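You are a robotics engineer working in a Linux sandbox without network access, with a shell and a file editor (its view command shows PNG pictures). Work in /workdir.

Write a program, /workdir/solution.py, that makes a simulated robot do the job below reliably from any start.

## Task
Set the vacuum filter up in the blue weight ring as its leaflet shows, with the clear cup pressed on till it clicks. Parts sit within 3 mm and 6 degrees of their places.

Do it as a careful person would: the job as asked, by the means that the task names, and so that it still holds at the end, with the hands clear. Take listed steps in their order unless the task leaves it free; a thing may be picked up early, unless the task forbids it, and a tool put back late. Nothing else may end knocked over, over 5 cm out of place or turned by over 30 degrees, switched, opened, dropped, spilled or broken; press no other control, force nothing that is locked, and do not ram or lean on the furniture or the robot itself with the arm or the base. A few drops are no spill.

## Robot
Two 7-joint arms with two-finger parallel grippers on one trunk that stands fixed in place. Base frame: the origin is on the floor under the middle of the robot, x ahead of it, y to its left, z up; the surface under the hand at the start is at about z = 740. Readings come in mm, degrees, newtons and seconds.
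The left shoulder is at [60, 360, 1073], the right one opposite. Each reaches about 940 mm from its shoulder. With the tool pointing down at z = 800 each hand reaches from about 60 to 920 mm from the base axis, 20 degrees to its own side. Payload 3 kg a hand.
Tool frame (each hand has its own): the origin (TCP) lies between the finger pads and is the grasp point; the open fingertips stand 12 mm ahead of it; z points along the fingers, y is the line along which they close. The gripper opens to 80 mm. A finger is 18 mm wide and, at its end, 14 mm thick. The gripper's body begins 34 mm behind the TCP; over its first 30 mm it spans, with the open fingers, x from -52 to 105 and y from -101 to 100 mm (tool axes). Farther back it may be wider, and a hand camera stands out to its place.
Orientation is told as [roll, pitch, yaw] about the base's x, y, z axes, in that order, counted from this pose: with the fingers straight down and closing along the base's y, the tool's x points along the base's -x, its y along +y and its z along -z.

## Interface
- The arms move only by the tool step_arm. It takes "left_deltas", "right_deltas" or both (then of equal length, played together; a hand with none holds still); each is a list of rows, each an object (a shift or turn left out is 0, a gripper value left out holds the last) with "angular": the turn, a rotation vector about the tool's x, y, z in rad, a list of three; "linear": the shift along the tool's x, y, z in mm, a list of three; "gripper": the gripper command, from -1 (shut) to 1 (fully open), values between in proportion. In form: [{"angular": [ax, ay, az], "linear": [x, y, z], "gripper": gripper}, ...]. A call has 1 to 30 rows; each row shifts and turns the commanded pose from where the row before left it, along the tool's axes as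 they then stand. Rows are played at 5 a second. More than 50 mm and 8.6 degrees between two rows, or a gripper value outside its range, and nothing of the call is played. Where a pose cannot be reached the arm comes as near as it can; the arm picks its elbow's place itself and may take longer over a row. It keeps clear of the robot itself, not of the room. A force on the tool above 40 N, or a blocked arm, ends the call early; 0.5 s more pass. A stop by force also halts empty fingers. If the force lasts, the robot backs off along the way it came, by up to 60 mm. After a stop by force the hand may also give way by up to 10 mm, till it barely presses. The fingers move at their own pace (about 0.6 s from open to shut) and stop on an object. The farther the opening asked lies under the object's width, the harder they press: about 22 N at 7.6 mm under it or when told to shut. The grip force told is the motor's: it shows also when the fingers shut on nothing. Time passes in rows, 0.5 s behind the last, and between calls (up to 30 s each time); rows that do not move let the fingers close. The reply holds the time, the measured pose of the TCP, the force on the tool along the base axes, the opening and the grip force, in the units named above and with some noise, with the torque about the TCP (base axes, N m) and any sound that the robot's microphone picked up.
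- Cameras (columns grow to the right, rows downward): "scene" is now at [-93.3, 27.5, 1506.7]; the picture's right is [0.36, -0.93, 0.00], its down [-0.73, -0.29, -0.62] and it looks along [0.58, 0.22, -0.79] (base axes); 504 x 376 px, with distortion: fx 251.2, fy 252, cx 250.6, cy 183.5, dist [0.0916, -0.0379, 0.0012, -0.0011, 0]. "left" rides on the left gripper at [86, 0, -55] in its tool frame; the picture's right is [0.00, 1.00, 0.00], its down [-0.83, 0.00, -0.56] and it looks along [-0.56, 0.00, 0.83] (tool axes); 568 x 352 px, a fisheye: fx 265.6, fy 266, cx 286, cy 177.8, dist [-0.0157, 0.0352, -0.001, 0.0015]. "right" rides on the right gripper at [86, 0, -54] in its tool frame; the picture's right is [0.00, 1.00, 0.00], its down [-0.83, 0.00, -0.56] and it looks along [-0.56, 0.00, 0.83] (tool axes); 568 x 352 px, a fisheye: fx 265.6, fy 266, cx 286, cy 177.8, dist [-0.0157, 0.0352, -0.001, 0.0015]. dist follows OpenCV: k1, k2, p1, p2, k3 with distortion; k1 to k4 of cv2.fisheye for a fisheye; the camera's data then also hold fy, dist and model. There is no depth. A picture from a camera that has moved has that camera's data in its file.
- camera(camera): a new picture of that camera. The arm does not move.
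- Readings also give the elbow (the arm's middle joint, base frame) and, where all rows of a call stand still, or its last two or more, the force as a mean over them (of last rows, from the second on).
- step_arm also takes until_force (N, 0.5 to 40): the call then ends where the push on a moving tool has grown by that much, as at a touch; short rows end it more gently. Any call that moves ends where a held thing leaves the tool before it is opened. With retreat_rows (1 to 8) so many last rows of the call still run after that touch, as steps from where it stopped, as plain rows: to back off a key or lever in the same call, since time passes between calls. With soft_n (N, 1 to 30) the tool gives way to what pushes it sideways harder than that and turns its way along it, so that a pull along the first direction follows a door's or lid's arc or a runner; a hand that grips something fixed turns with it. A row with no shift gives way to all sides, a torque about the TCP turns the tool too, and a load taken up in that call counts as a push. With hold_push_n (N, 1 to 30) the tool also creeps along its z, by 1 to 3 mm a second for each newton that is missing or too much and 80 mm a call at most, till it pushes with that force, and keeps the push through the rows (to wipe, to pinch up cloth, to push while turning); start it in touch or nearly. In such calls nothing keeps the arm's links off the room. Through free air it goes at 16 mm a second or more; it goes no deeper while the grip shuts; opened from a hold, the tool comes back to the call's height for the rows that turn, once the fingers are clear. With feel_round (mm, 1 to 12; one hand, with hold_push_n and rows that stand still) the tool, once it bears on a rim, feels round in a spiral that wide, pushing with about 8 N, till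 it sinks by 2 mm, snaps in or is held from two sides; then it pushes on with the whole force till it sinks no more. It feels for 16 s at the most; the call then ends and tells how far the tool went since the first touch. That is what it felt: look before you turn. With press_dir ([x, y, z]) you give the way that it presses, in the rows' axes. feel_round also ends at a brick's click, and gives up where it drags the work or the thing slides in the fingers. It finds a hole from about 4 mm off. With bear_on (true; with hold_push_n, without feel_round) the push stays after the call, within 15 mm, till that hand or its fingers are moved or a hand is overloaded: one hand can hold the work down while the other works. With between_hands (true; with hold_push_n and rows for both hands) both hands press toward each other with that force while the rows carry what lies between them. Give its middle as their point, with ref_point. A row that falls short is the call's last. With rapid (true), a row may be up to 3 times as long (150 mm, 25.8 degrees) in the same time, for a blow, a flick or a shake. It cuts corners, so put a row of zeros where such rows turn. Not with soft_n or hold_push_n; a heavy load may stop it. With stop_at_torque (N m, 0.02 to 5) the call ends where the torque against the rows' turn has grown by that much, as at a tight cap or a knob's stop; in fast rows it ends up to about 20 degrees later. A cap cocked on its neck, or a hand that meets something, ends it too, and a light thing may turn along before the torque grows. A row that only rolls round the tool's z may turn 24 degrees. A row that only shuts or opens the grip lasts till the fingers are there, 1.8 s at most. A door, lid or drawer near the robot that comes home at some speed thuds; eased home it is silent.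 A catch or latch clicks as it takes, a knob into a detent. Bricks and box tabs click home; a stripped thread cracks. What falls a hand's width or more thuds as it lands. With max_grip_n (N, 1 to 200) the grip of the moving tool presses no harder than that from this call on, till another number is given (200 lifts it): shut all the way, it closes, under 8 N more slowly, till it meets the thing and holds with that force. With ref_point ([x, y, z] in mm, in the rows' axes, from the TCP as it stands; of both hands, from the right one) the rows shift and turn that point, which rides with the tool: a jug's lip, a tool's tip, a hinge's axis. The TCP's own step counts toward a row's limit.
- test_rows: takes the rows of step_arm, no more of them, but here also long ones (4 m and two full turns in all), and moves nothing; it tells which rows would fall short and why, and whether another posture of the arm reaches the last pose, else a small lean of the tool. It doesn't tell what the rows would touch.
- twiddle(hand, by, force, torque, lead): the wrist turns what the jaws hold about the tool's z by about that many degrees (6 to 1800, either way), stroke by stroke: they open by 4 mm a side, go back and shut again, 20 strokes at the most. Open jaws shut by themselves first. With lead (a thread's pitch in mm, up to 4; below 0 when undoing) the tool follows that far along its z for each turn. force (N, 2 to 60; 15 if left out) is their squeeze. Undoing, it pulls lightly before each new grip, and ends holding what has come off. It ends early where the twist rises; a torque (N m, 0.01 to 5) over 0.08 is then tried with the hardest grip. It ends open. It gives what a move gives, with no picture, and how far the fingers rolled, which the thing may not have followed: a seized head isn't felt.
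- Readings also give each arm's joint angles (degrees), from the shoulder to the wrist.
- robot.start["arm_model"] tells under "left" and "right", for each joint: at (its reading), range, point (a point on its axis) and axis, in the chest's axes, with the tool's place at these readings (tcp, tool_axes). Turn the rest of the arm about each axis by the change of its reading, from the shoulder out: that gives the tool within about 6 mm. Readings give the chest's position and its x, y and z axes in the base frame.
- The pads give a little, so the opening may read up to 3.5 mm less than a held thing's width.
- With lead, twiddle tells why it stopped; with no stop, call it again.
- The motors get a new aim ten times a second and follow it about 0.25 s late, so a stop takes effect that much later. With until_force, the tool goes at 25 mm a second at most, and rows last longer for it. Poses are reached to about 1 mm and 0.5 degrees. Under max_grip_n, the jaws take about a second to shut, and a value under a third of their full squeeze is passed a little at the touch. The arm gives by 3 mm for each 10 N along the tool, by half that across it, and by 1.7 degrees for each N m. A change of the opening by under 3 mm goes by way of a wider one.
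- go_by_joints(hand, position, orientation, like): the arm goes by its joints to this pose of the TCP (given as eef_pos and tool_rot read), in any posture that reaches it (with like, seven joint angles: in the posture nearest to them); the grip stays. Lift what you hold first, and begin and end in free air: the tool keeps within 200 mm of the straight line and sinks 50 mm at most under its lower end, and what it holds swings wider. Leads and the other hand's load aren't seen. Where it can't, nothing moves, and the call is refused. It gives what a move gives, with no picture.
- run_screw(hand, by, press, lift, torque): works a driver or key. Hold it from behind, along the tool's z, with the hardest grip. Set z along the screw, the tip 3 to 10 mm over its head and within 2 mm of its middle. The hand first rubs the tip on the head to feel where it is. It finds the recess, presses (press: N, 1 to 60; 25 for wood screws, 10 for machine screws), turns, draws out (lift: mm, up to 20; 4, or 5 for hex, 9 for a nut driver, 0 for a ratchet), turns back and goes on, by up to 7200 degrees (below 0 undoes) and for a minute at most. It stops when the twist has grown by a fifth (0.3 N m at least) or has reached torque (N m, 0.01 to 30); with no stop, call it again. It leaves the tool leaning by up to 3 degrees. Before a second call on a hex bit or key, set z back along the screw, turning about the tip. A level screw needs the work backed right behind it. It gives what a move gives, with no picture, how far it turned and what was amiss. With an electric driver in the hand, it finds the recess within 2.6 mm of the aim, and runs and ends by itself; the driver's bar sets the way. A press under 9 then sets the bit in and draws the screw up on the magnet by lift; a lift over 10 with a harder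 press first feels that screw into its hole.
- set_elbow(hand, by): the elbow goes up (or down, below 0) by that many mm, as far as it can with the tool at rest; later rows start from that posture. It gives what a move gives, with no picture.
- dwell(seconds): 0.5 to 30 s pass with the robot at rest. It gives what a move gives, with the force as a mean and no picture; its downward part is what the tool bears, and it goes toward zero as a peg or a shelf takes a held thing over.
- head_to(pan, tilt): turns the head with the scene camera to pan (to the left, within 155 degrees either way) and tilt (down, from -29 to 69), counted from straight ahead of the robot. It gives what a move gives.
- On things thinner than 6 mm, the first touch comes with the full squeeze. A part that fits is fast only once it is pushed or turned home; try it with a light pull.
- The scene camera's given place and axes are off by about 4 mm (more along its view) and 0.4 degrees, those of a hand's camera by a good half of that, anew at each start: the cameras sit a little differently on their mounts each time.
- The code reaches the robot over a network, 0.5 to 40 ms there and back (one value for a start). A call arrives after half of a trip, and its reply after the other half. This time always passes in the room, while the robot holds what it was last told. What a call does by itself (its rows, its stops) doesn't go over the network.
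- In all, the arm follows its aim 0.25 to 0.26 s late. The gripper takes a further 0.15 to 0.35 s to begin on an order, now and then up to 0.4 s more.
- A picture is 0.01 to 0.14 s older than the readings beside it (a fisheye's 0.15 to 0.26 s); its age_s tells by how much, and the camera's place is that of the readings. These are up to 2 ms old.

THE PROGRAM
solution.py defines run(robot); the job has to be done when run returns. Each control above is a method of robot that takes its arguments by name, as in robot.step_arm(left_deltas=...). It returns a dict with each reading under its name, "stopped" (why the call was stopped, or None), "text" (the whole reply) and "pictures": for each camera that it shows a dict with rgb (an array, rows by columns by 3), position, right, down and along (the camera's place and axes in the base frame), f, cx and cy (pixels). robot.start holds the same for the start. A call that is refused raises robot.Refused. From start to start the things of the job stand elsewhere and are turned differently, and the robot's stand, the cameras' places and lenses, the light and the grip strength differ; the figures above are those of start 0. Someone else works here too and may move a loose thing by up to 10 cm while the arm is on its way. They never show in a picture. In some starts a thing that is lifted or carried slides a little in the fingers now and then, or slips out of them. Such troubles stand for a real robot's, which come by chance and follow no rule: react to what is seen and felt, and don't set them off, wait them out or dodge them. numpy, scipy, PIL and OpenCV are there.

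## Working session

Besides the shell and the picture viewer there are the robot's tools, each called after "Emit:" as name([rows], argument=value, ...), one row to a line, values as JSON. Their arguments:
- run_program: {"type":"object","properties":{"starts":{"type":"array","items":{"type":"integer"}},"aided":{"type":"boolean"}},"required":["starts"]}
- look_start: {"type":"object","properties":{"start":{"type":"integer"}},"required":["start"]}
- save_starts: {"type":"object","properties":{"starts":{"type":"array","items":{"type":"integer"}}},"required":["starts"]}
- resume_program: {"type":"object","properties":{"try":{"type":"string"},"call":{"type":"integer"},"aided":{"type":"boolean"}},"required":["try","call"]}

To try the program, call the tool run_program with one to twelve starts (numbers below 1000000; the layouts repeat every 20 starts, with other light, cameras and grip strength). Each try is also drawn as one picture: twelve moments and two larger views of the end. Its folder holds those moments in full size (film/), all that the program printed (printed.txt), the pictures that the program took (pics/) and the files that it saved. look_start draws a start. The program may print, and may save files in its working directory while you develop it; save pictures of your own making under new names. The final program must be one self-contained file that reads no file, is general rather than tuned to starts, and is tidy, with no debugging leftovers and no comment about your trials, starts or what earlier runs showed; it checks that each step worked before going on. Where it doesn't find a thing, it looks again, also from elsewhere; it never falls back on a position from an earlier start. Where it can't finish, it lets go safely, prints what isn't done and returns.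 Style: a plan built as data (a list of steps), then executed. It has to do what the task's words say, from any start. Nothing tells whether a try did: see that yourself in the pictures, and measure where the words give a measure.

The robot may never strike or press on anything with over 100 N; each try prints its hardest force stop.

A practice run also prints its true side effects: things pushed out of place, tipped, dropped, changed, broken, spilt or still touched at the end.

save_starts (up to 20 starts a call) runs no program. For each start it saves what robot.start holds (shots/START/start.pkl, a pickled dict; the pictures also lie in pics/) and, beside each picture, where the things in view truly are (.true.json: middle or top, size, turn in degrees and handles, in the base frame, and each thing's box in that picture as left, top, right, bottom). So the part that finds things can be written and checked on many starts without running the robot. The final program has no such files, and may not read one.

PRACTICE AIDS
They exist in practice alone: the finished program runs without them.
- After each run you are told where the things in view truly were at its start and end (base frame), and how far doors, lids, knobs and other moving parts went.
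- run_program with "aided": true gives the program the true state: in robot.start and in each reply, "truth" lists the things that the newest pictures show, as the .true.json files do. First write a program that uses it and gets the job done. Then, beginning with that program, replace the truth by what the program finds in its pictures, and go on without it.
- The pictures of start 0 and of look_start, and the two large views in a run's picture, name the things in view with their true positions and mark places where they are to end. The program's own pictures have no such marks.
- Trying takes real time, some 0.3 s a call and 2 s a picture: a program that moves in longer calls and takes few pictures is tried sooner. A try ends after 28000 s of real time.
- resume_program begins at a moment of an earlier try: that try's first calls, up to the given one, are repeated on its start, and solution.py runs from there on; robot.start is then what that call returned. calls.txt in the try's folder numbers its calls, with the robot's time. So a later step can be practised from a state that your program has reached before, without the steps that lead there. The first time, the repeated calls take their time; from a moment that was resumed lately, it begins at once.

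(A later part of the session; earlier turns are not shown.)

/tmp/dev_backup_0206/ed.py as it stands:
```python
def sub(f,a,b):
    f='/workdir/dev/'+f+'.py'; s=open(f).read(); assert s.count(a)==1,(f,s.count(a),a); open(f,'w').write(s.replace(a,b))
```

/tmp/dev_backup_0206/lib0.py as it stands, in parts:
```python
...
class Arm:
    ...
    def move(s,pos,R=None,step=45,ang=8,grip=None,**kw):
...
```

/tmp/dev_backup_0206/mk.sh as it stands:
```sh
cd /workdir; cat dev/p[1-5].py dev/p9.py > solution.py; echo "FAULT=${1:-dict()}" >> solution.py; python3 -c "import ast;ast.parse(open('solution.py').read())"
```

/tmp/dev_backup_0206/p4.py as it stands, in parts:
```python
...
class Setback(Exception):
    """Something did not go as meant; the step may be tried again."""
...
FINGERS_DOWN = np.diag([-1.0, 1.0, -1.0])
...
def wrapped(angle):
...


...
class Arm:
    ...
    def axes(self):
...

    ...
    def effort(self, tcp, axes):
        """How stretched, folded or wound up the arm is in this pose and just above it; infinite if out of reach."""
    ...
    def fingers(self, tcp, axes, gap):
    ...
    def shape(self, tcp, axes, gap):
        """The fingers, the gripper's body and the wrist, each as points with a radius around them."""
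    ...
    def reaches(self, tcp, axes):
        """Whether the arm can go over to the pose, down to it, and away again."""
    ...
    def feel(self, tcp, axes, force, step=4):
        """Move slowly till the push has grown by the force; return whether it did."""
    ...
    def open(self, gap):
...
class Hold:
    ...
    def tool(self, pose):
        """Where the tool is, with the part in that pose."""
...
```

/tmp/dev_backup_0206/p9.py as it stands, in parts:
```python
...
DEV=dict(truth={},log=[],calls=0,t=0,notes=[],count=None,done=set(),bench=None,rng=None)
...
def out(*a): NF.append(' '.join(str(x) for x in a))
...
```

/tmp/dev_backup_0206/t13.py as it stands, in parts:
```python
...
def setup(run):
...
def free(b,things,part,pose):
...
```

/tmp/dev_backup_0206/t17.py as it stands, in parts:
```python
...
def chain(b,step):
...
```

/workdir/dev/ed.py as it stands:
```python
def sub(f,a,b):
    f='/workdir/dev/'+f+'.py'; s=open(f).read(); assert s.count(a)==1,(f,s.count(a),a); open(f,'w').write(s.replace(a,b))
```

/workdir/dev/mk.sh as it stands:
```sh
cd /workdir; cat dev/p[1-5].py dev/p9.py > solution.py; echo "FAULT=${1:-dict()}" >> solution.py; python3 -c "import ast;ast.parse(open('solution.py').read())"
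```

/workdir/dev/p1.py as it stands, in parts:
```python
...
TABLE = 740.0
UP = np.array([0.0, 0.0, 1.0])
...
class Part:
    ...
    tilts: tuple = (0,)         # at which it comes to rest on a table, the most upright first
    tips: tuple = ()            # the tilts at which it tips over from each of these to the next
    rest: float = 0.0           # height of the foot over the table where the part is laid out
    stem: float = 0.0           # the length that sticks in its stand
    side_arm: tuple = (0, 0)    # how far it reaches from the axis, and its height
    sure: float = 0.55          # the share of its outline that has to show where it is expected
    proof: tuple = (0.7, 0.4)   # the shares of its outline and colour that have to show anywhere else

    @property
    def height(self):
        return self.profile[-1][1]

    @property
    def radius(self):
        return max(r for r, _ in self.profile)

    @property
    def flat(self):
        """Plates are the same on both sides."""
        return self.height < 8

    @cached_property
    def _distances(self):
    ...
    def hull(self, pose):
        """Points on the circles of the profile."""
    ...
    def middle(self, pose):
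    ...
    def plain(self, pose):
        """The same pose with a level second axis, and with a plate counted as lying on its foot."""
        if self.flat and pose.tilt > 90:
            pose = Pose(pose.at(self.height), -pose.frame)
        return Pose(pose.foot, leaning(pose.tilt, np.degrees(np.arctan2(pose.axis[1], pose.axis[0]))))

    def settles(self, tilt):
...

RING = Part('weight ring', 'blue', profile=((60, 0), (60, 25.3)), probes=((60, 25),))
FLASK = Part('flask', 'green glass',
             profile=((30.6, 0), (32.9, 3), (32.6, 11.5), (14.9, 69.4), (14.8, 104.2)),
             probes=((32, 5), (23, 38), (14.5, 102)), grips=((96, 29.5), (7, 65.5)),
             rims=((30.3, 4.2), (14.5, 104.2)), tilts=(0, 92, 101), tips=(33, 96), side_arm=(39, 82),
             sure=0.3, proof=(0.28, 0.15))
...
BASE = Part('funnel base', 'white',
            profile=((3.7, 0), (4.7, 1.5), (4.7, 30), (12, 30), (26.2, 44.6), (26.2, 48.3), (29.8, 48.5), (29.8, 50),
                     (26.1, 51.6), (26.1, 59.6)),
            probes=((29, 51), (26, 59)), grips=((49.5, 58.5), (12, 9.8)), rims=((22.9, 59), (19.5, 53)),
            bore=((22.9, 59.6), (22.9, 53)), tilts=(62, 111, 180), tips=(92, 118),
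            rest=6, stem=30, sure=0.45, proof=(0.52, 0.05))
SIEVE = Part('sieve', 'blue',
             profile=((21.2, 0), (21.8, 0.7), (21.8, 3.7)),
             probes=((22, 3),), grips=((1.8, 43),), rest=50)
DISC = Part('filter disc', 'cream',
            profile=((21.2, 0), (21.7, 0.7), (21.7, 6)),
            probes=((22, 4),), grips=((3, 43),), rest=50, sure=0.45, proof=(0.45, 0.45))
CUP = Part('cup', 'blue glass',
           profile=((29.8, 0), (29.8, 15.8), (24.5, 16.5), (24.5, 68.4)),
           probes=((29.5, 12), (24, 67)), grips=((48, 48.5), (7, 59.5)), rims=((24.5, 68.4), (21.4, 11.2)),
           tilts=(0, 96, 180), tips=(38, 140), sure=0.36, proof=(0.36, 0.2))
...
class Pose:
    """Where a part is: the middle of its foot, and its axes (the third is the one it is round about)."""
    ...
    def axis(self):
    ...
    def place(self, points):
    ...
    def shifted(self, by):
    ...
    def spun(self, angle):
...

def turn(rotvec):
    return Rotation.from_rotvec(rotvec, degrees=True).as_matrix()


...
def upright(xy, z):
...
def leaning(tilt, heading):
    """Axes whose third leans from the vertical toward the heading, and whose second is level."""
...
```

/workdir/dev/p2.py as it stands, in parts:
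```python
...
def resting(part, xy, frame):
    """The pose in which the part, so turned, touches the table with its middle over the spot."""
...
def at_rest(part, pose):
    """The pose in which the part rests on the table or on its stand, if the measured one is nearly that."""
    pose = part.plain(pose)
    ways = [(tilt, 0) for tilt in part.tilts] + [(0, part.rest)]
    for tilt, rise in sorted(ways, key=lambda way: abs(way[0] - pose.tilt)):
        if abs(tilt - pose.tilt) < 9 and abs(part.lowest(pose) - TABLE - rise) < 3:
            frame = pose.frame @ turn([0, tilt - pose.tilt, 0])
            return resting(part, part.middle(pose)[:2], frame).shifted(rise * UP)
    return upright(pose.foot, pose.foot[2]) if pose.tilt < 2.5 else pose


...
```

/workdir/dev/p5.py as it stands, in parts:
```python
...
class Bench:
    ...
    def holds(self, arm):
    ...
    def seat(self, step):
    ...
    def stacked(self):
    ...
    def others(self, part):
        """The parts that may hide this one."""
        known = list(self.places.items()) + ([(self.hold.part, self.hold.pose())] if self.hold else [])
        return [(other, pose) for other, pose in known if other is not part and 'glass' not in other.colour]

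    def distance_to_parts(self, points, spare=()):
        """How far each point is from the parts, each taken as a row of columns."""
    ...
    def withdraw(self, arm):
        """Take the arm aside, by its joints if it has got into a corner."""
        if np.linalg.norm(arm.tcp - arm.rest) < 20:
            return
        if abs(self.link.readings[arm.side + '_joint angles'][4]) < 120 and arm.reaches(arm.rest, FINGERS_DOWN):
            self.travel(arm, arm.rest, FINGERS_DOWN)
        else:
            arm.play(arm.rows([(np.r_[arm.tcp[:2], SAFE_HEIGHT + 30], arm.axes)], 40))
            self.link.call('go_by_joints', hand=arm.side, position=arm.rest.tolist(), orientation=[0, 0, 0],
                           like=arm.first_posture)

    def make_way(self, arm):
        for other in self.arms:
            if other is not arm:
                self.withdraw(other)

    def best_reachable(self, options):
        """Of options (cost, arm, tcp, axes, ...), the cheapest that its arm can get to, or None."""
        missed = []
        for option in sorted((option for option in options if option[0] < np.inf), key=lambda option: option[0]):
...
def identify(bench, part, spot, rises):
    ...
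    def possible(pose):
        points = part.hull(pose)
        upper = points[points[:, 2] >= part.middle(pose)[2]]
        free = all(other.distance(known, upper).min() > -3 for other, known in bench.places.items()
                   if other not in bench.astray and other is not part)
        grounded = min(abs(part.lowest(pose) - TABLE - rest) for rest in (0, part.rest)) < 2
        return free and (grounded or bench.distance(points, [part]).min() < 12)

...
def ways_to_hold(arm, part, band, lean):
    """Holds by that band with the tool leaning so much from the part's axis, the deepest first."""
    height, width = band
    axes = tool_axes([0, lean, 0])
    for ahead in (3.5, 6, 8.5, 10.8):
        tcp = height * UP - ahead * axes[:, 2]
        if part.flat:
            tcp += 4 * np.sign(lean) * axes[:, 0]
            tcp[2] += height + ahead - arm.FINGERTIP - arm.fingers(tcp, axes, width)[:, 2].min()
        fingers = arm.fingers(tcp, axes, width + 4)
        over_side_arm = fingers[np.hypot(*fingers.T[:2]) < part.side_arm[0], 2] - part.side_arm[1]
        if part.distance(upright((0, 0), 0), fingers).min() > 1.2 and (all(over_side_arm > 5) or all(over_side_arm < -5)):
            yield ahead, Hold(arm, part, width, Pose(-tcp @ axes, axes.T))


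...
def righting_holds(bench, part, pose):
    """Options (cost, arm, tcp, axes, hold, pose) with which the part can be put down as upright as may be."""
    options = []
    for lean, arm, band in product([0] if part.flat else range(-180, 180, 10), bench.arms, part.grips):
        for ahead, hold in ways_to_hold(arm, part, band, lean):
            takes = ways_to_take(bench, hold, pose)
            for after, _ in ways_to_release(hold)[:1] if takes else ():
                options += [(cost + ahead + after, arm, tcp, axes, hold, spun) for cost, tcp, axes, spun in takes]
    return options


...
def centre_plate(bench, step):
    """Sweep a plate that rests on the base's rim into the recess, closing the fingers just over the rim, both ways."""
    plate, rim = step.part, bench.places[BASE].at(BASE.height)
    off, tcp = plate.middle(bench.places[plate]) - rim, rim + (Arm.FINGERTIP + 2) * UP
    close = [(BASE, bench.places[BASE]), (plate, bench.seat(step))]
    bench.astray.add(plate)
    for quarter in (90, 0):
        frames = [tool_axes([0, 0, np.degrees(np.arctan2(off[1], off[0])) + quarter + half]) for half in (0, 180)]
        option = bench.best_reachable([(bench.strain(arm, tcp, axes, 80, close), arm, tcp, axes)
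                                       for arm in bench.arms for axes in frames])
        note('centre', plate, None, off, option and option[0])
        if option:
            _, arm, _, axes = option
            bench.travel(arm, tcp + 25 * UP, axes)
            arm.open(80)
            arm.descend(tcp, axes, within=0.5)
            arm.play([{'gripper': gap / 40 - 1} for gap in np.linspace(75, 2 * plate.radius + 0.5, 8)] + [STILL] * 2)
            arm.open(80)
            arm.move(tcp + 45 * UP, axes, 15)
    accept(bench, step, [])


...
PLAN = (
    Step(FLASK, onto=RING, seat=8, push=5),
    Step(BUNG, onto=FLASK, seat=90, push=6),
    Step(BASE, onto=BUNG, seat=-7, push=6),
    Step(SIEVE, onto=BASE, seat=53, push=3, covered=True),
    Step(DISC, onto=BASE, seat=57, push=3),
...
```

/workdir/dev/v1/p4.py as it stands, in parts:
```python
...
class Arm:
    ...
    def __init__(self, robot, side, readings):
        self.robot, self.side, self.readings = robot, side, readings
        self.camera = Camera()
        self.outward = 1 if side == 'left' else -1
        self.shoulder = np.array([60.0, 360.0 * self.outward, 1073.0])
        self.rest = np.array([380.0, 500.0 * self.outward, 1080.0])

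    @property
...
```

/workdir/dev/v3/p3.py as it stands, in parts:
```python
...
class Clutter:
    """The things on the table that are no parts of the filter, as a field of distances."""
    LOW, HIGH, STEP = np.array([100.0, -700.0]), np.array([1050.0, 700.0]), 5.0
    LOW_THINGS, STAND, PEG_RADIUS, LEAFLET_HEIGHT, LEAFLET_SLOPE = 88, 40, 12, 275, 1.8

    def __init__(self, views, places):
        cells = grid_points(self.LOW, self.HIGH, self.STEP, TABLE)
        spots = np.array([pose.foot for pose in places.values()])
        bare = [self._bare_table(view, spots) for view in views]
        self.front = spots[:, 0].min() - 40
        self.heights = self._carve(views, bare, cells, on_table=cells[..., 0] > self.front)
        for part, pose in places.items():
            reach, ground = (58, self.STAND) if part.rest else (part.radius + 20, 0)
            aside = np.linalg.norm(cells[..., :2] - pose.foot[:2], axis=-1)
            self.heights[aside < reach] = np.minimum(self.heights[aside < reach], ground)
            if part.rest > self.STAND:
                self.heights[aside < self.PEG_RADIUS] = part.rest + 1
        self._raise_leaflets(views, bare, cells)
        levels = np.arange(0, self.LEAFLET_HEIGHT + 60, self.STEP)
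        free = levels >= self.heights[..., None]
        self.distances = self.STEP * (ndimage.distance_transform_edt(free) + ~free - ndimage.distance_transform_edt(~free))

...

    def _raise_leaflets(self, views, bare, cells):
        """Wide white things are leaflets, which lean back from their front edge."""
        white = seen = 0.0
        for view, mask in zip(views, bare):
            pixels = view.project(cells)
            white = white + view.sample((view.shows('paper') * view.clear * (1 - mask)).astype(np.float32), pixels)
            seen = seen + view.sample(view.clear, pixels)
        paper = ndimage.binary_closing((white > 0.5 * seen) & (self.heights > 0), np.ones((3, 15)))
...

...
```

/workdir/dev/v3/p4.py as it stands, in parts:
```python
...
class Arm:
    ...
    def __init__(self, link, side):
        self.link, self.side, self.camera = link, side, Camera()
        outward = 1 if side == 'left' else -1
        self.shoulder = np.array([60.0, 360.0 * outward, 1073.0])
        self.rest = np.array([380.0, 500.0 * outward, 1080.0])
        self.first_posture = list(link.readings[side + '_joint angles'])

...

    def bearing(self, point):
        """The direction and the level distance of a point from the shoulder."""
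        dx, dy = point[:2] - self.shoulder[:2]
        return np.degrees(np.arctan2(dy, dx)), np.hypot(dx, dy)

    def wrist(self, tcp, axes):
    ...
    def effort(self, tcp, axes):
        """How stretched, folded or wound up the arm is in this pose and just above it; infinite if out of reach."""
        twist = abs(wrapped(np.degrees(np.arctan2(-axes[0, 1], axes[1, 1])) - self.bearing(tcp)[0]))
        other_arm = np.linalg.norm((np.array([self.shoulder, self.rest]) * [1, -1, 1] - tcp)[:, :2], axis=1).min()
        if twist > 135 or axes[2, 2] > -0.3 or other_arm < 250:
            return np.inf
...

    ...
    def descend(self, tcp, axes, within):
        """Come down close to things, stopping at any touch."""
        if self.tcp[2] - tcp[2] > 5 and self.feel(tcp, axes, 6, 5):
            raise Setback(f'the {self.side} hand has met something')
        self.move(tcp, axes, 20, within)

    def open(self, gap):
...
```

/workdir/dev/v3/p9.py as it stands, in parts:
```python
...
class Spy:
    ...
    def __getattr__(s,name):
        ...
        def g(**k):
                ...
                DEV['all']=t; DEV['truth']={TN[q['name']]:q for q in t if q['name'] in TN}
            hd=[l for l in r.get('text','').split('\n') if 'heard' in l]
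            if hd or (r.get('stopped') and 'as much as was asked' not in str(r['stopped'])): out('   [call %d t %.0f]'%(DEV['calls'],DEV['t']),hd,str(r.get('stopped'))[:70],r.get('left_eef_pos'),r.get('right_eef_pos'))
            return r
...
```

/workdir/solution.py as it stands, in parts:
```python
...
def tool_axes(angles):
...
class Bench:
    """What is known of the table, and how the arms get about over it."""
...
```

```bash
cd /workdir/dev; python3 - <<'EOF'
from ed import sub
sub('p1','''RING = Part('weight ring',''','''class Block(Part):
    """A square-edged thing whose profile is its lengthwise section."""
    WIDTH = 52

    def distance(self, pose, points):
        half = [self.radius, self.WIDTH / 2, self.height / 2]
        return np.max(abs((points - self.middle(pose)) @ pose.frame) - half, axis=-1)


STAND = Block('stand', 'wood', profile=((105, 0), (105, 36)), probes=())
RING = Part('weight ring',''')
sub('p1','''        return Pose(pose.foot, leaning(pose.tilt, np.degrees(np.arctan2(pose.axis[1], pose.axis[0]))))
''','''        return Pose(pose.foot, leaning(pose.tilt, heading_of(pose.axis)))
''')
sub('p1','''def turn(rotvec):''','''def heading_of(v):
    return float(np.degrees(np.arctan2(v[1], v[0])))


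def turn(rotvec):''')
sub('p4','''        dx, dy = point[:2] - self.shoulder[:2]
        return np.degrees(np.arctan2(dy, dx)), np.hypot(dx, dy)
''','''        level = point[:2] - self.shoulder[:2]
        return heading_of(level), np.linalg.norm(level)
''')
sub('p4',"twist = abs(wrapped(np.degrees(np.arctan2(-axes[0, 1], axes[1, 1])) - self.bearing(tcp)[0]))","twist = abs(wrapped(heading_of(axes[:, 1]) - 90 - self.bearing(tcp)[0]))")
sub('p5',"np.degrees(np.arctan2(off[1], off[0])) + quarter + half","heading_of(off) + quarter + half")
sub('p3',"LOW_THINGS, STAND, PEG_RADIUS, LEAFLET_HEIGHT, LEAFLET_SLOPE = 88, 40, 12, 275, 1.8","LOW_THINGS, PEG_RADIUS, LEAFLET_HEIGHT, LEAFLET_SLOPE = 88, 12, 275, 1.8")
sub('p3','''        for part, pose in places.items():
            reach, ground = (58, self.STAND) if part.rest else (part.radius + 20, 0)
            aside = np.linalg.norm(cells[..., :2] - pose.foot[:2], axis=-1)
            self.heights[aside < reach] = np.minimum(self.heights[aside < reach], ground)
            if part.rest > self.STAND:
                self.heights[aside < self.PEG_RADIUS] = part.rest + 1
''','''        self.stand = upright(places[SIEVE].foot, TABLE).spun(heading_of(places[BASE].foot - places[DISC].foot))
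        self._outline_known(places, cells)
''')
sub('p3','''    def _raise_leaflets(self''','''    def _outline_known(self, places, cells):
        """Clear the parts away, and give the stand and its pegs their true shape."""
        off = {part: np.linalg.norm(cells[..., :2] - pose.foot[:2], axis=-1) for part, pose in places.items()}
        off_stand = STAND.distance(self.stand, cells + STAND.height / 2 * UP)
        self.heights[np.any([off[part] < part.radius + 20 for part in places] + [off_stand < 32], axis=0)] = 0
        self.heights[off_stand < 2] = STAND.height
        for plate in (SIEVE, DISC):
            self.heights[off[plate] < self.PEG_RADIUS] = plate.rest

    def _raise_leaflets(self''')
sub('p5','''        """The parts that may hide this one."""
        known = list(self.places.items()) + ([(self.hold.part, self.hold.pose())] if self.hold else [])
''','''        """The things that may hide this part."""
        known = [(STAND, self.clutter.stand), *self.places.items()]
        if self.hold:
            known.append((self.hold.part, self.hold.pose()))
''')
sub('p5','''        free = all(other.distance(known, upper).min() > -3 for other, known in bench.places.items()
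                   if other not in bench.astray and other is not part)
''','''        free = all(other.distance(known, upper).min() > -3
                   for other, known in [(STAND, bench.clutter.stand), *bench.places.items()] if other not in bench.astray)
''')
sub('p2','''    """The pose in which the part rests on the table or on its stand, if the measured one is nearly that."""
    pose = part.plain(pose)
    ways = [(tilt, 0) for tilt in part.tilts] + [(0, part.rest)]
''','''    """The pose in which the part rests on the table, the ring or its stand, if the measured one is nearly that."""
    pose = part.plain(pose)
    ways = [*product(part.tilts, (0, RING.height)), (0, part.rest)]
''')
sub('p1',"RING = Part('weight ring', 'blue', profile=((60, 0), (60, 25.3))","RING = Part('weight ring', 'blue', profile=((60, 0), (60, 25.3))")
sub('p5','''            tcp += 4 * np.sign(lean) * axes[:, 0]
            tcp[2] += height + ahead - arm.FINGERTIP - arm.fingers(tcp, axes, width)[:, 2].min()
''','''            corner = arm.FINGERTIP * axes[:, 2] - 9 * np.sign(lean) * axes[:, 0]
            tcp = [4.5 * np.sign(lean) * np.cos(np.radians(2 * lean)), 0, height + ahead - arm.FINGERTIP] - corner
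''')
sub('p5',"product([0] if part.flat else range(-180, 180, 10), bench.arms, part.grips)","product(range(-180, 180, 10), bench.arms, part.grips)")
sub('p4','''        """Come down close to things, stopping at any touch."""
        if self.tcp[2] - tcp[2] > 5 and self.feel(tcp, axes, 6, 5):
            raise Setback(f'the {self.side} hand has met something')
        self.move(tcp, axes, 20, within)
''','''        """Come down close to things, stopping at any touch; only one at the very end does no harm."""
        if self.tcp[2] - tcp[2] < 5 or not self.feel(tcp, axes, 6, 5):
            self.move(tcp, axes, 20, within)
        elif np.linalg.norm(self.tcp - tcp) > 3:
            raise Setback(f'the {self.side} hand has met something')
''')
sub('p4','''    def bearing(self, point):''','''    @property
    def twisted(self):
        """Whether the upper arm or the forearm has rolled so far that the joints have little room left."""
        joints = self.link.readings[self.side + '_joint angles']
        return abs(joints[2]) > 75 or abs(joints[4]) > 120

    def bearing(self, point):''')
sub('p5','''        if np.linalg.norm(arm.tcp - arm.rest) < 20:
            return
        if abs(self.link.readings[arm.side + '_joint angles'][4]) < 120 and arm.reaches(arm.rest, FINGERS_DOWN):
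''','''        if np.linalg.norm(arm.tcp - arm.rest) < 20 and not arm.twisted:
            return
        if not arm.twisted and arm.reaches(arm.rest, FINGERS_DOWN):
''')
sub('p5','''    def make_way(self, arm):
        for other in self.arms:
            if other is not arm:
                self.withdraw(other)
''','''    def make_way(self, arm):
        """Get the other arm out of the way, and untwist this one if its hand is free."""
        for other in self.arms:
            if other is not arm:
                self.withdraw(other)
        if arm.twisted and not self.holds(arm):
            self.withdraw(arm)
''')
sub('p9',"""            hd=[l for""","""            if name=='go_by_joints': out('   [call %d] go_by_joints'%DEV['calls'],k['hand'],b.link.readings[k['hand']+'_eef_pos'],b.link.readings[k['hand']+'_joint angles'],'->',r[k['hand']+'_joint angles'])
            hd=[l for""")
EOF
grep -n "def withdraw" -A 14 p5.py; grep -n "def ways_to_release" -A 12 p5.py; cat t17.py
```

```text
103:    def withdraw(self, arm):
104-        """Take the arm aside, by its joints if it has got into a corner."""
105-        if np.linalg.norm(arm.tcp - arm.rest) < 20 and not arm.twisted:
106-            return
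107-        if not arm.twisted and arm.reaches(arm.rest, FINGERS_DOWN):
108-            self.travel(arm, arm.rest, FINGERS_DOWN)
109-        else:
110-            arm.play(arm.rows([(np.r_[arm.tcp[:2], SAFE_HEIGHT + 30], arm.axes)], 40))
111-            self.link.call('go_by_joints', hand=arm.side, position=arm.rest.tolist(), orientation=[0, 0, 0],
112-                           like=arm.first_posture)
113-
114-    def make_way(self, arm):
115-        """Get the other arm out of the way, and untwist this one if its hand is free."""
116-        for other in self.arms:
117-            if other is not arm:
364:def ways_to_release(hold):
365-    """Options (cost, pose) with which the hand can let go of the part on a table; the more upright, the cheaper."""
366-    part, options = hold.part, []
367-    for pitch, drop in product(range(-70, 71, 10), (0, 8)):
368-        pose = resting(part, (0, 0), tool_axes([0, pitch, 0]) @ hold.local.frame).shifted(drop * UP)
369-        if hold.arm.over_table(*hold.tool(pose.shifted(-4 * UP * (not part.flat))), hold.opening):
370-            rest = part.settles(pose.tilt)
371-            options.append((rest + abs(pose.tilt - rest) / 2 + drop, pose))
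372-    return sorted(options, key=lambda option: option[0])
373-
374-
375-def direct_holds(bench, step, pose):
376-    """Options (cost, arm, tcp, axes, hold, pose) with which the part can go straight to its place."""
# offline: chains of regrasps for fallen parts
from t13 import *
import t13
G=t13.__dict__
def chain(b,step):
    part=step.part; o=[]
    for k in range(5):
        c=choose_hold(b,step)
        if c is None: o.append('NONE near %s'%[(p.name,int(np.linalg.norm(q.foot[:2]-b.places[part].foot[:2]))) for p,q in b.places.items() if p is not part and np.linalg.norm(q.foot[:2]-b.places[part].foot[:2])<130]); return o,False
        hold,pose=c
        kind=LAST[3][:4]; o.append('%s %s %s w%s'%(kind,LAST[5][5:],LAST[7][5:],LAST[8]))
        if kind=='dire': return o,True
        b.hold=hold; del b.places[part]; got=[]
        Bench.travel=lambda s,a,t,x:None; Arm.feel=lambda s,t,x,f:got.append((t,x)); G['let_go']=lambda b:None
        try: set_aside(b)
        except Setback: o.append('NOROOM'); return o,False
        finally: b.hold=None
        p=hold.pose(*got[0]); t=part.settles(p.tilt); o.append('(down %.0f->%d c%.0f)'%(p.tilt,t,LAST[-1]))
        b.places[part]=resting(part,part.middle(p)[:2],leaning(t,np.degrees(np.arctan2(p.axis[1],p.axis[0]))))
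    return o,False
rng=np.random.default_rng(int(sys.argv[1])); names=sys.argv[2].split(',')
for run in sys.argv[3:]:
    run=run.rstrip('/').split('/')[-1]; b,things=setup(run)
    for step in PLAN:
        part=step.part; home=b.places[part]
        for k in range(2*(part.name in names or names==['all'])):
            for _ in range(100):
                a=rng.uniform(0,6.28); u=rng.uniform(); xy=u*home.foot[:2]+(1-u)*b.places[RING].foot[:2]+rng.uniform(20,130)*np.array([np.cos(a),np.sin(a)])
                tilt=rng.choice(part.tilts[(part is not BASE):] or (0,))
                pose=resting(part,xy,leaning(tilt,rng.uniform(0,360)))
                if free(b,things,part,pose): break
            else: continue
            b.places[part]=pose; t0=time.time(); o,ok=chain(b,step)
            print('ok  ' if ok else 'FAIL',run[-7:],part.name,'tilt',tilt,xy.round(),' '.join(o),'%.0fs'%(time.time()-t0),flush=True)
        b.places[part]=b.seat(step); b.stack.append(part)
```

```bash
cd /workdir/dev; python3 - <<'EOF'
from ed import sub
sub('p5','''    options = []
    for lean, arm, band in product(range(-180, 180, 10), bench.arms, part.grips):''','''    options, most = [], 90 if part.flat else 180
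    for lean, arm, band in product(range(-most, most, 10), bench.arms, part.grips):''')
EOF
cat > t18.py <<'EOF'
# offline: parts lying on / against the ring or the stand
import sys
src=open('/workdir/dev/t17.py').read().split('rng=np.random')[0]; exec(src)
rng=np.random.default_rng(int(sys.argv[1])); kinds=sys.argv[2].split(',')
def near(b,part,kind):
    for _ in range(200):
        a=rng.uniform(0,6.28); d=np.array([np.cos(a),np.sin(a)]); tilt=rng.choice(part.tilts); fr=leaning(tilt,rng.uniform(0,360))
        c=b.clutter.stand.place(np.array([rng.uniform(-80,80),0,0]))[:2] if kind=='stand' else b.places[RING].foot[:2]
        gap=rng.uniform(0,12 if kind=='on' else 25)
        for r in np.arange(20,200,1.):
            pose=resting(part,c+r*d,fr).shifted(RING.height*UP*(kind=='on')); P=part.hull(pose)
            obs=[(STAND,b.clutter.stand)] if kind=='stand' else [(FLASK,b.places[FLASK])] if kind=='on' else [(RING,b.places[RING])]+b.stacked()
            if min(o.distance(q,P).min() for o,q in obs)>gap and r>(60 if kind=='ring' else 35): break
        if kind=='on' and r>58: continue
        sv=dict(b.places)
        for o in b.stack: del b.places[o]
        ok=free(b,[t for t in things if t['name']!='funnel stand' or kind!='stand'],part,pose); b.places=sv
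        if ok and (kind!='stand' or np.linalg.norm(pose.foot[:2]-b.places[RING].foot[:2])>110): return pose
for run in sys.argv[3:]:
    run=run.rstrip('/').split('/')[-1]; b,things=setup(run)
    for step in PLAN:
        part=step.part
        for kind in kinds:
            if kind=='on' and part in(FLASK,BASE,CUP): continue
            pose=near(b,part,kind)
            if pose is None: continue
            b.places[part]=pose; b.reached_for=[]; t0=time.time(); o,ok=chain(b,step)
            print('ok  ' if ok else 'FAIL',kind,run[-8:],part.name,'tilt %.0f'%pose.tilt,(part.middle(pose)-b.places[RING].foot).round(),' '.join(o),flush=True)
        b.places[part]=b.seat(step); b.stack.append(part)
EOF
(timeout 560 python3 t18.py 1 on,ring,stand ../runs/030_start10[0136] > /tmp/a1.txt 2>&1 &  timeout 560 python3 t18.py 2 on,ring,stand ../runs/030_start11[1346] > /tmp/a2.txt 2>&1; wait); cat /tmp/a1.txt /tmp/a2.txt | awk '{k=$2" "$4; n[k]++; if($1=="ok") g[k]++} END{for(k in n) print k, g[k]+0"/"n[k]}' | sort | tr '\n' ';'; echo; tail -3 /tmp/a1.txt | cut -c1-200
```

```text
on bung 3/8;on filter 3/6;on lid 6/6;on sieve 1/7;ring bung 6/8;ring cup 5/6;ring filter 5/6;ring flask 8/8;ring funnel 5/7;ring lid 6/6;ring sieve 3/7;stand bung 6/8;stand cup 6/6;stand filter 6/6;stand flask 5/8;stand funnel 6/7;stand lid 6/6;stand sieve 7/7;
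FAIL on start106 bung tilt 60 [-9. 51. 39.] NONE near [('weight ring', 54), ('flask', 54)]
ok   ring start106 bung tilt 90 [-88.  45.  18.] dire 21.6 40 w35.5
ok   stand start106 bung tilt 180 [ -73. -135.   12.] righ 110.9 160 w19.5 (down 110->90 c125) righ 63.6 80 w35.5 (down 60->60 c82) dire 10.2 60 w35.5
```

```bash
cat /tmp/a1.txt /tmp/a2.txt | grep FAIL | cut -c6-230 | sed "s/weight ring/ring/; s/start//"; cat /tmp/a1.txt /tmp/a2.txt | grep 'ok.* on ' | cut -c6-130
```

```text
ring 100 funnel base tilt 62 [  -0. -111.   18.] NONE near [('sieve', 77), ('filter disc', 78)]
on 100 sieve tilt 0 [-40. -34.  27.] NONE near [('ring', 52), ('lid', 127), ('flask', 52), ('bung', 52), ('funnel base', 52)]
stand 101 flask tilt 92 [-20. -82.  31.] NONE near [('ring', 116), ('funnel base', 64), ('sieve', 63), ('filter disc', 125)]
on 101 bung tilt 90 [-41.  22.  43.] NONE near [('ring', 45), ('flask', 45)]
ring 101 bung tilt 0 [-14. -88.  12.] NONE near [('ring', 89), ('flask', 89), ('funnel base', 108), ('sieve', 87), ('filter disc', 123)]
stand 101 funnel base tilt 62 [ 37. -87.  18.] NONE near [('ring', 119), ('flask', 119), ('bung', 119), ('sieve', 71)]
ring 101 sieve tilt 0 [-50. -83.   2.] NONE near [('ring', 97), ('flask', 97), ('bung', 97), ('filter disc', 115), ('funnel base', 97)]
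on 103 bung tilt 60 [  3. -52.  39.] NONE near [('ring', 56), ('flask', 56), ('funnel base', 123), ('sieve', 114)]
ring 103 funnel base tilt 111 [ -8. -75.  35.] NONE near [('ring', 59), ('flask', 59), ('bung', 59), ('sieve', 111)]
on 103 sieve tilt 0 [31. 45. 27.] NONE near [('ring', 54), ('flask', 54), ('bung', 54), ('funnel base', 54)]
ring 103 sieve tilt 0 [-18. -84.   2.] NONE near [('ring', 86), ('flask', 86), ('bung', 86), ('filter disc', 107), ('funnel base', 86)]
on 103 filter disc tilt 0 [ 50. -20.  28.] NONE near [('ring', 54), ('flask', 54), ('bung', 54), ('sieve', 54), ('funnel base', 54)]
on 106 bung tilt 60 [-9. 51. 39.] NONE near [('ring', 54), ('flask', 54)]
on 111 bung tilt 90 [-25. -45.  43.] NONE near [('ring', 52), ('flask', 52)]
stand 111 bung tilt 90 [  69. -231.   18.] NONE near [('funnel base', 71), ('sieve', 76), ('cup', 74)]
on 111 sieve tilt 0 [-46.  30.  27.] NONE near [('ring', 55), ('flask', 55), ('bung', 55), ('funnel base', 55)]
ring 111 filter disc tilt 0 [85.  5.  3.] NONE near [('ring', 85), ('flask', 85), ('sieve', 85), ('lid', 76), ('bung', 85), ('funnel base', 85)]
on 113 sieve tilt 0 [ 55. -10.  27.] NONE near [('ring', 55), ('flask', 55), ('lid', 102), ('bung', 55), ('funnel base', 55)]
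on 113 filter disc tilt 0 [ 41. -37.  28.] NONE near [('ring', 54), ('flask', 54), ('sieve', 54), ('lid', 117), ('bung', 54), ('funnel base', 54)]
stand 114 flask tilt 101 [  97. -238.   24.] NONE near [('funnel base', 78)]
on 114 bung tilt 90 [28. 43. 43.] NONE near [('ring', 45), ('flask', 45)]
on 114 sieve tilt 0 [-17.  51.  27.] NONE near [('ring', 54), ('flask', 54), ('bung', 54), ('cup', 123), ('funnel base', 54)]
ring 114 sieve tilt 0 [-90.  43.   2.] NONE near [('ring', 99), ('flask', 99), ('bung', 99), ('cup', 120), ('funnel base', 99)]
on 114 filter disc tilt 0 [ 5. 54. 28.] NONE near [('ring', 54), ('flask', 54), ('bung', 54), ('sieve', 54), ('funnel base', 54)]
ring 114 cup tilt 96 [ 86. -48.  28.] NONE near [('ring', 106), ('flask', 106), ('bung', 106), ('sieve', 106), ('filter disc', 106), ('funnel base', 106)]
stand 116 flask tilt 101 [  17. -257.   24.] righ 164.4 70 w65.5 (down 90->92 c105) righ 104.7 70 w65.5 (down 90->92 c105) righ 104.7 70 w65.5 (down 90->92 c105) righ 104.7 70 w65.5 (down 90->92 c105) righ 104.7 70 w65.5
ring 116 bung tilt 0 [78. -6. 12.] NONE near [('ring', 77), ('flask', 77)]
stand 116 bung tilt 90 [ -36. -135.   18.] NONE near [('funnel base', 50), ('sieve', 93)]
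on 116 sieve tilt 0 [-46.  34.  27.] NONE near [('ring', 56), ('bung', 56), ('lid', 111), ('flask', 56), ('funnel base', 56)]
ring 116 sieve tilt 0 [101.  -0.   2.] NONE near [('ring', 100), ('bung', 100), ('flask', 100), ('funnel base', 100)]
on start100 bung tilt 0 [-49. -16.  37.] dire 35.9 40 w35.5
on start100 filter disc tilt 0 [-22. -50.  28.] righ 51.9 60 w43 (down 20->0 c19) dire 10.9 0 w43
on start100 lid tilt 180 [ 42. -33.  39.] righ 154.5 120 w40.5 (down 140->138 c148) righ 56.2 100 w40.5 (down 70->0 c53) dire
on start101 sieve tilt 0 [40. 42. 27.] righ 90.0 60 w43 (down 20->0 c18) dire 10.9 0 w43
on start101 filter disc tilt 0 [-37.  41.  28.] righ 52.8 60 w43 (down 20->0 c18) dire 10.9 0 w43
on start101 lid tilt 0 [22. 54. 39.] dire 28.7 40 w15
on start103 lid tilt 180 [  1. -58.  39.] righ 156.9 120 w40.5 (down 140->138 c139) righ 38.9 120 w53.5 (down 70->0 c36) dire
on start111 filter disc tilt 0 [ 12. -55.  28.] righ 30.0 60 w43 (down 20->0 c16) dire 11.9 0 w43
on start111 lid tilt 138 [ 37. -41.  41.] righ 37.1 70 w53.5 (down 50->0 c34) dire 3.5 0 w15
on start113 bung tilt 180 [-49.  11.  37.] righ 116.0 140 w19.5 (down 100->90 c100) dire 10.5 60 w35.5
on start113 lid tilt 180 [-36.  46.  39.] righ 143.1 110 w40.5 (down 140->138 c143) righ 38.8 120 w53.5 (down 70->0 c47) dire
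on start114 lid tilt 0 [ 44. -36.  39.] dire 57.8 60 w15
on start116 bung tilt 0 [ 27. -41.  37.] dire 34.0 40 w35.5
```

```bash
cd /workdir; cat dev/p[1-5].py > solution.py; cat >> solution.py <<'EOF'

def note(*a, **k): pass
def run(robot):
    b=Bench(robot)
    for arm in b.arms:
        arm.move(np.r_[arm.tcp[:2],1080])
    for arm in b.arms:
        b.make_way(arm); o=1 if arm.side=='left' else -1
        for p in ([450,50*o,800],[700,100*o,800]):
            p=np.array(p,float); s=''
            for tw in (-170,-150,-130,-120,120,130,150,170):
                s+=' %d:%s'%(tw,'ok' if arm.reaches(p,tool_axes([0,0,arm.bearing(p)[0]+tw])) else 'NO')
            print(arm.side,p,s)
        p=np.array([450,50*o,1080.])
        for tw in (-170*o,125*o):
            try: arm.move(p,tool_axes([0,0,arm.bearing(p)[0]+tw]))
            except Setback as e: print(e)
            print(tw,b.link.readings[arm.side+'_joint angles'])
EOF
```

```text
(no output)
```

Emit:
run_program(starts=[3], aided=true)

```text
start 3: the program ran to its end; ended at 40 s after 43 calls; force stops 0; side effects: none; picture: runs/033_start3/film.png
truly, at the start (base frame, mm): flask weight ring middle [542.0, -41.0, 753.0], turned -71.0 degrees; side-arm flask middle [427.0, 104.0, 792.0], turned 29.0 degrees; rubber bung middle [421.0, -87.0, 751.0], turned -22.0 degrees; funnel base middle [592.0, -214.0, 776.0], turned -98.0 degrees; sieve plate middle [515.0, -203.0, 792.0], turned -98.0 degrees; filter disc middle [441.0, -193.0, 793.0], turned -98.0 degrees; funnel lid middle [320.0, 135.0, 753.0], turned -162.0 degrees; funnel cup middle [318.0, -93.0, 774.0], turned 64.0 degrees; tails jar middle [420.0, -325.0, 761.0], turned -90.0 degrees; shipping label middle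 [515.0, -450.0, 815.0], turned -90.0 degrees; main jar middle [390.0, -405.0, 761.0], turned -90.0 degrees; funnel stand middle [515.0, -203.0, 765.0], turned -98.0 degrees; label feeder middle [541.0, -450.0, 777.0], turned -90.0 degrees; heads jar middle [390.0, -485.0, 761.0], turned -90.0 degrees; pump vane middle [522.0, 280.0, 771.0], turned -90.0 degrees; cold pack middle [305.0, -440.0, 751.0], turned -90.0 degrees
truly, at the end (base frame, mm): flask weight ring middle [542.0, -41.0, 753.0], turned -71.0 degrees; side-arm flask middle [427.0, 104.0, 792.0], turned 29.0 degrees; rubber bung middle [421.0, -87.0, 751.0], turned -22.0 degrees; funnel base middle [592.0, -214.0, 776.0], turned -98.0 degrees; sieve plate middle [515.0, -203.0, 792.0], turned -98.0 degrees; filter disc middle [441.0, -193.0, 793.0], turned -98.0 degrees; funnel lid middle [320.0, 135.0, 753.0], turned -162.0 degrees; funnel cup middle [318.0, -93.0, 774.0], turned 64.0 degrees; brass thumb nut middle [395.0, 515.0, 748.0], turned -90.0 degrees; inlet strainer middle [330.0, 490.0, 752.0], turned -90.0 degrees; brass thumb nut middle [395.0, 455.0, 748.0], turned -90.0 degrees; exhaust cap middle [330.0, 410.0, 755.0], turned -90.0 degrees; pump block middle [490.0, 470.0, 775.0], turned -90.0 degrees; drive coupling middle [395.0, 390.0, 750.0], turned -90.0 degrees; stator cover middle [370.0, 630.0, 750.0], turned -90.0 degrees; funnel stand middle [515.0, -203.0, 765.0], turned -98.0 degrees
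truly, parts that move: brown carton left wall turns from 90 (shut) to 0 (open) degrees: 2 at the start, 2 to 2 on the way, 2 at the end; brown carton left bottom flap turns from 90 (shut) to 0 (open) degrees: 0 at the start, 0 to 0 on the way, 0 at the end
left [450.  50. 800.]  -170:ok -150:ok -130:ok -120:ok 120:ok 130:ok 150:ok 170:NO
left [700. 100. 800.]  -170:ok -150:ok -130:ok -120:ok 120:ok 130:ok 150:ok 170:NO
-170 [34.8, -8.8, 3.6, 127.2, 0.4, 61.7, -170.4]
125 [-3.7, -11.7, 40.2, 127.2, 8.7, 61.8, 118.4]
right [450. -50. 800.]  -170:NO -150:ok -130:ok -120:ok 120:ok 130:ok 150:ok 170:ok
right [ 700. -100.  800.]  -170:NO -150:ok -130:ok -120:ok 120:ok 130:ok 150:ok 170:ok
170 [49.0, -8.7, -10.1, 127.1, -1.6, 61.5, -168.7]
-125 [-4.6, -11.8, 41.1, 127.1, 8.4, 62.0, 118.2]
```

```bash
cd /workdir/dev; python3 - <<'EOF'
from ed import sub
sub('p4','''        outward = 1 if side == 'left' else -1
        self.shoulder = np.array([60.0, 360.0 * outward, 1073.0])
        self.rest = np.array([380.0, 500.0 * outward, 1080.0])
''','''        self.outward = 1 if side == 'left' else -1
        self.shoulder = np.array([60.0, 360.0 * self.outward, 1073.0])
        self.rest = np.array([380.0, 500.0 * self.outward, 1080.0])
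''')
sub('p4',"twist = abs(wrapped(heading_of(axes[:, 1]) - 90 - self.bearing(tcp)[0]))","twist = self.outward * wrapped(heading_of(axes[:, 1]) - 90 - self.bearing(tcp)[0])")
sub('p4',"if twist > 135 or axes","if not -172 < twist < 135 or axes")
sub('p5','''    options, most = [], 90 if part.flat else 180
    for lean, arm, band in product(range(-most, most, 10), bench.arms, part.grips):''','''    options, leans = [], range(-90, 90, 5) if part.flat else range(-180, 180, 10)
    for lean, arm, band in product(leans, bench.arms, part.grips):''')
EOF
(timeout 570 python3 t18.py 1 on,ring,stand ../runs/030_start10[0136] > /tmp/a1.txt 2>&1 &  timeout 570 python3 t18.py 2 on,ring,stand ../runs/030_start11[1346] > /tmp/a2.txt 2>&1; wait); cat /tmp/a1.txt /tmp/a2.txt | awk '{k=$2" "$4; n[k]++; if($1=="ok") g[k]++} END{for(k in n) print k, g[k]+0"/"n[k]}' | sort | tr '\n' ';'; echo; cat /tmp/a1.txt /tmp/a2.txt | grep FAIL | cut -c6-130 | sed "s/weight ring/ring/; s/start//"
```

```text
on bung 2/6;on filter 3/6;on lid 6/6;on sieve 1/6;ring bung 5/6;ring cup 5/6;ring filter 5/6;ring flask 6/6;ring funnel 4/6;ring lid 5/5;ring sieve 3/6;stand bung 5/6;stand cup 6/6;stand filter 6/6;stand flask 4/6;stand funnel 5/6;stand lid 4/4;stand sieve 6/6;
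ring 100 funnel base tilt 62 [  -0. -111.   18.] NONE near [('sieve', 77), ('filter disc', 78)]
on 100 sieve tilt 0 [-40. -34.  27.] NONE near [('ring', 52), ('lid', 127), ('flask', 52), ('bung', 52), ('funnel
stand 101 flask tilt 92 [-20. -82.  31.] NONE near [('ring', 116), ('funnel base', 64), ('sieve', 63), ('filter d
on 101 bung tilt 90 [-41.  22.  43.] NONE near [('ring', 45), ('flask', 45)]
ring 101 bung tilt 0 [-14. -88.  12.] NONE near [('ring', 89), ('flask', 89), ('funnel base', 108), ('sieve', 87)
stand 101 funnel base tilt 62 [ 37. -87.  18.] NONE near [('ring', 119), ('flask', 119), ('bung', 119), ('sieve',
ring 101 sieve tilt 0 [-50. -83.   2.] NONE near [('ring', 97), ('flask', 97), ('bung', 97), ('filter disc', 115)
on 103 bung tilt 60 [  3. -52.  39.] NONE near [('ring', 56), ('flask', 56), ('funnel base', 123), ('sieve', 114)
ring 103 funnel base tilt 111 [ -8. -75.  35.] NONE near [('ring', 59), ('flask', 59), ('bung', 59), ('sieve', 11
on 103 sieve tilt 0 [31. 45. 27.] NONE near [('ring', 54), ('flask', 54), ('bung', 54), ('funnel base', 54)]
ring 103 sieve tilt 0 [-18. -84.   2.] NONE near [('ring', 86), ('flask', 86), ('bung', 86), ('filter disc', 107)
on 103 filter disc tilt 0 [ 50. -20.  28.] NONE near [('ring', 54), ('flask', 54), ('bung', 54), ('sieve', 54), (
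on 111 bung tilt 90 [-25. -45.  43.] NONE near [('ring', 52), ('flask', 52)]
stand 111 bung tilt 90 [  69. -231.   18.] NONE near [('funnel base', 71), ('sieve', 76), ('cup', 74)]
on 111 sieve tilt 0 [-46.  30.  27.] NONE near [('ring', 55), ('flask', 55), ('bung', 55), ('funnel base', 55)]
ring 111 filter disc tilt 0 [85.  5.  3.] NONE near [('ring', 85), ('flask', 85), ('sieve', 85), ('lid', 76), ('b
on 113 sieve tilt 0 [ 55. -10.  27.] NONE near [('ring', 55), ('flask', 55), ('lid', 102), ('bung', 55), ('funnel
on 113 filter disc tilt 0 [ 41. -37.  28.] NONE near [('ring', 54), ('flask', 54), ('sieve', 54), ('lid', 117), (
stand 114 flask tilt 101 [  97. -238.   24.] NONE near [('funnel base', 78)]
on 114 bung tilt 90 [28. 43. 43.] NONE near [('ring', 45), ('flask', 45)]
on 114 sieve tilt 0 [-17.  51.  27.] NONE near [('ring', 54), ('flask', 54), ('bung', 54), ('cup', 123), ('funnel
ring 114 sieve tilt 0 [-90.  43.   2.] NONE near [('ring', 99), ('flask', 99), ('bung', 99), ('cup', 120), ('funn
on 114 filter disc tilt 0 [ 5. 54. 28.] NONE near [('ring', 54), ('flask', 54), ('bung', 54), ('sieve', 54), ('fu
ring 114 cup tilt 96 [ 86. -48.  28.] NONE near [('ring', 106), ('flask', 106), ('bung', 106), ('sieve', 106), ('
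```

```bash
cd /workdir/dev; cat > t19.py <<'EOF'
import sys
src=open('/workdir/dev/t17.py').read().split('rng=np.random')[0]; exec(src)
def why(run,part,off,rise):
    b,things=setup(run)
    for step in PLAN:
        if step.part is part: break
        b.places[step.part]=b.seat(step); b.stack.append(step.part)
    pose=upright(b.places[RING].foot[:2]+off,TABLE+rise); b.places[part]=pose; res=[]
    print(run,part.name,off,'ring',b.places[RING].foot)
    for arm in b.arms:
      for lean in range(-70,71,5):
        for ahead,hold in ways_to_hold(arm,part,part.grips[0],lean):
          for spin in range(0,360,10):
            t=hold.tool(pose.spun(spin)); sh=arm.shape(*t,hold.opening)
            room=[b.distance_to_parts(p,[part]).min()-r for p,r in sh]; tab=[p[:,2].min()-TABLE-r for p,r in sh]
            cl=[b.clutter.distance(p).min()-r for p,r in sh]
            res.append((min(room[0]-1,room[1]-1,room[2]-1,tab[0]-.5,tab[1]-4,tab[2]-3),arm.effort(*t),arm.side,lean,ahead,spin,np.round(room),np.round(tab),np.round(cl)))
    res.sort(key=lambda r:-r[0])
    for r in res[:2]+[r for r in res if r[1]<np.inf][:2]: print('  %.1f eff %.1f'%r[:2],*r[2:])
why('030_start114',SIEVE,(-90,43),0); why('030_start103',SIEVE,(-18,-84),0); why('030_start111',SIEVE,(-46,30),25.3); why('030_start113',SIEVE,(55,-10),25.3); why('030_start103',DISC,(50,-20),25.3)
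EOF
python3 t19.py
```

```text
030_start114 sieve (-90, 43) ring [ 401. -110.  740.]
  -1.3 eff 1.2 left 45 10.8 190 [ 9.  2. 73.] [ 1.  3. 64.] [116.  91. 161.]
  -1.3 eff inf right 45 10.8 190 [ 9.  2. 81.] [ 1.  3. 64.] [116.  91.  91.]
  -1.3 eff 1.2 left 45 10.8 190 [ 9.  2. 73.] [ 1.  3. 64.] [116.  91. 161.]
  -3.1 eff 0.6 left -25 10.8 20 [ 2. -2. 63.] [ 1.  2. 93.] [114.  80. 158.]
030_start103 sieve (-18, -84) ring [542. -41. 740.]
  -5.9 eff 1.3 left 40 10.8 240 [ 9. -5. 18.] [ 1.  8. 72.] [ -1. -21.  32.]
  -5.9 eff inf right 40 10.8 240 [ 9. -5. 18.] [ 1.  8. 72.] [ -1. -21.   8.]
  -5.9 eff 1.3 left 40 10.8 240 [ 9. -5. 18.] [ 1.  8. 72.] [ -1. -21.  32.]
  -6.4 eff 1.3 left 40 8.5 240 [ 9. -5. 16.] [-2.  6. 70.] [ -3. -21.  29.]
030_start111 sieve (-46, 30) ring [408. 111. 740.]
  -0.3 eff inf left 60 10.8 150 [ 1.  6. 93.] [26. 12. 57.] [ 63.  59. 115.]
  -0.3 eff 0.8 right 60 10.8 150 [ 1.  6. 78.] [26. 12. 57.] [ 63.  59. 128.]
  -0.3 eff 0.8 right 60 10.8 150 [ 1.  6. 78.] [26. 12. 57.] [ 63.  59. 128.]
  -0.4 eff 0.6 right 65 10.8 130 [ 1. 13. 89.] [26.  6. 45.] [46. 25. 85.]
030_start113 sieve (55, -10) ring [455. -70. 740.]
  -1.5 eff inf left 60 10.8 0 [ 1. -1. 30.] [26. 12. 57.] [25. 14. 64.]
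  -1.5 eff 3.0 left 60 10.8 10 [ 1. -1. 31.] [26. 12. 57.] [22. 30. 71.]
  -1.5 eff 3.0 left 60 10.8 10 [ 1. -1. 31.] [26. 12. 57.] [22. 30. 71.]
  -1.5 eff 0.8 right 60 10.8 0 [ 1. -1. 30.] [26. 12. 57.] [25. 14. 71.]
030_start103 filter disc (50, -20) ring [542. -41. 740.]
  0.8 eff inf left 60 10.8 340 [ 2.  5. 29.] [27. 13. 58.] [ 16. -53. -63.]
  0.8 eff 2.7 right 60 10.8 340 [ 2.  5. 63.] [27. 13. 58.] [ 16. -53. -58.]
  0.8 eff 2.7 right 60 10.8 340 [ 2.  5. 63.] [27. 13. 58.] [ 16. -53. -58.]
  0.8 eff 1.2 right 65 10.8 320 [ 2. 12. 74.] [27.  8. 46.] [  5. -61. -44.]
```

```bash
cd /workdir/dev; python3 - <<'EOF'
from ed import sub
sub('p5',"if room < 1 or near < least:","if room < 0.5 or near < least:")
EOF
cd ..; sh dev/mk.sh "dict(drop={'sieve':.5,'filter disc':.7},where=(0,1),seed=3)"
```

```text
(no output)
```

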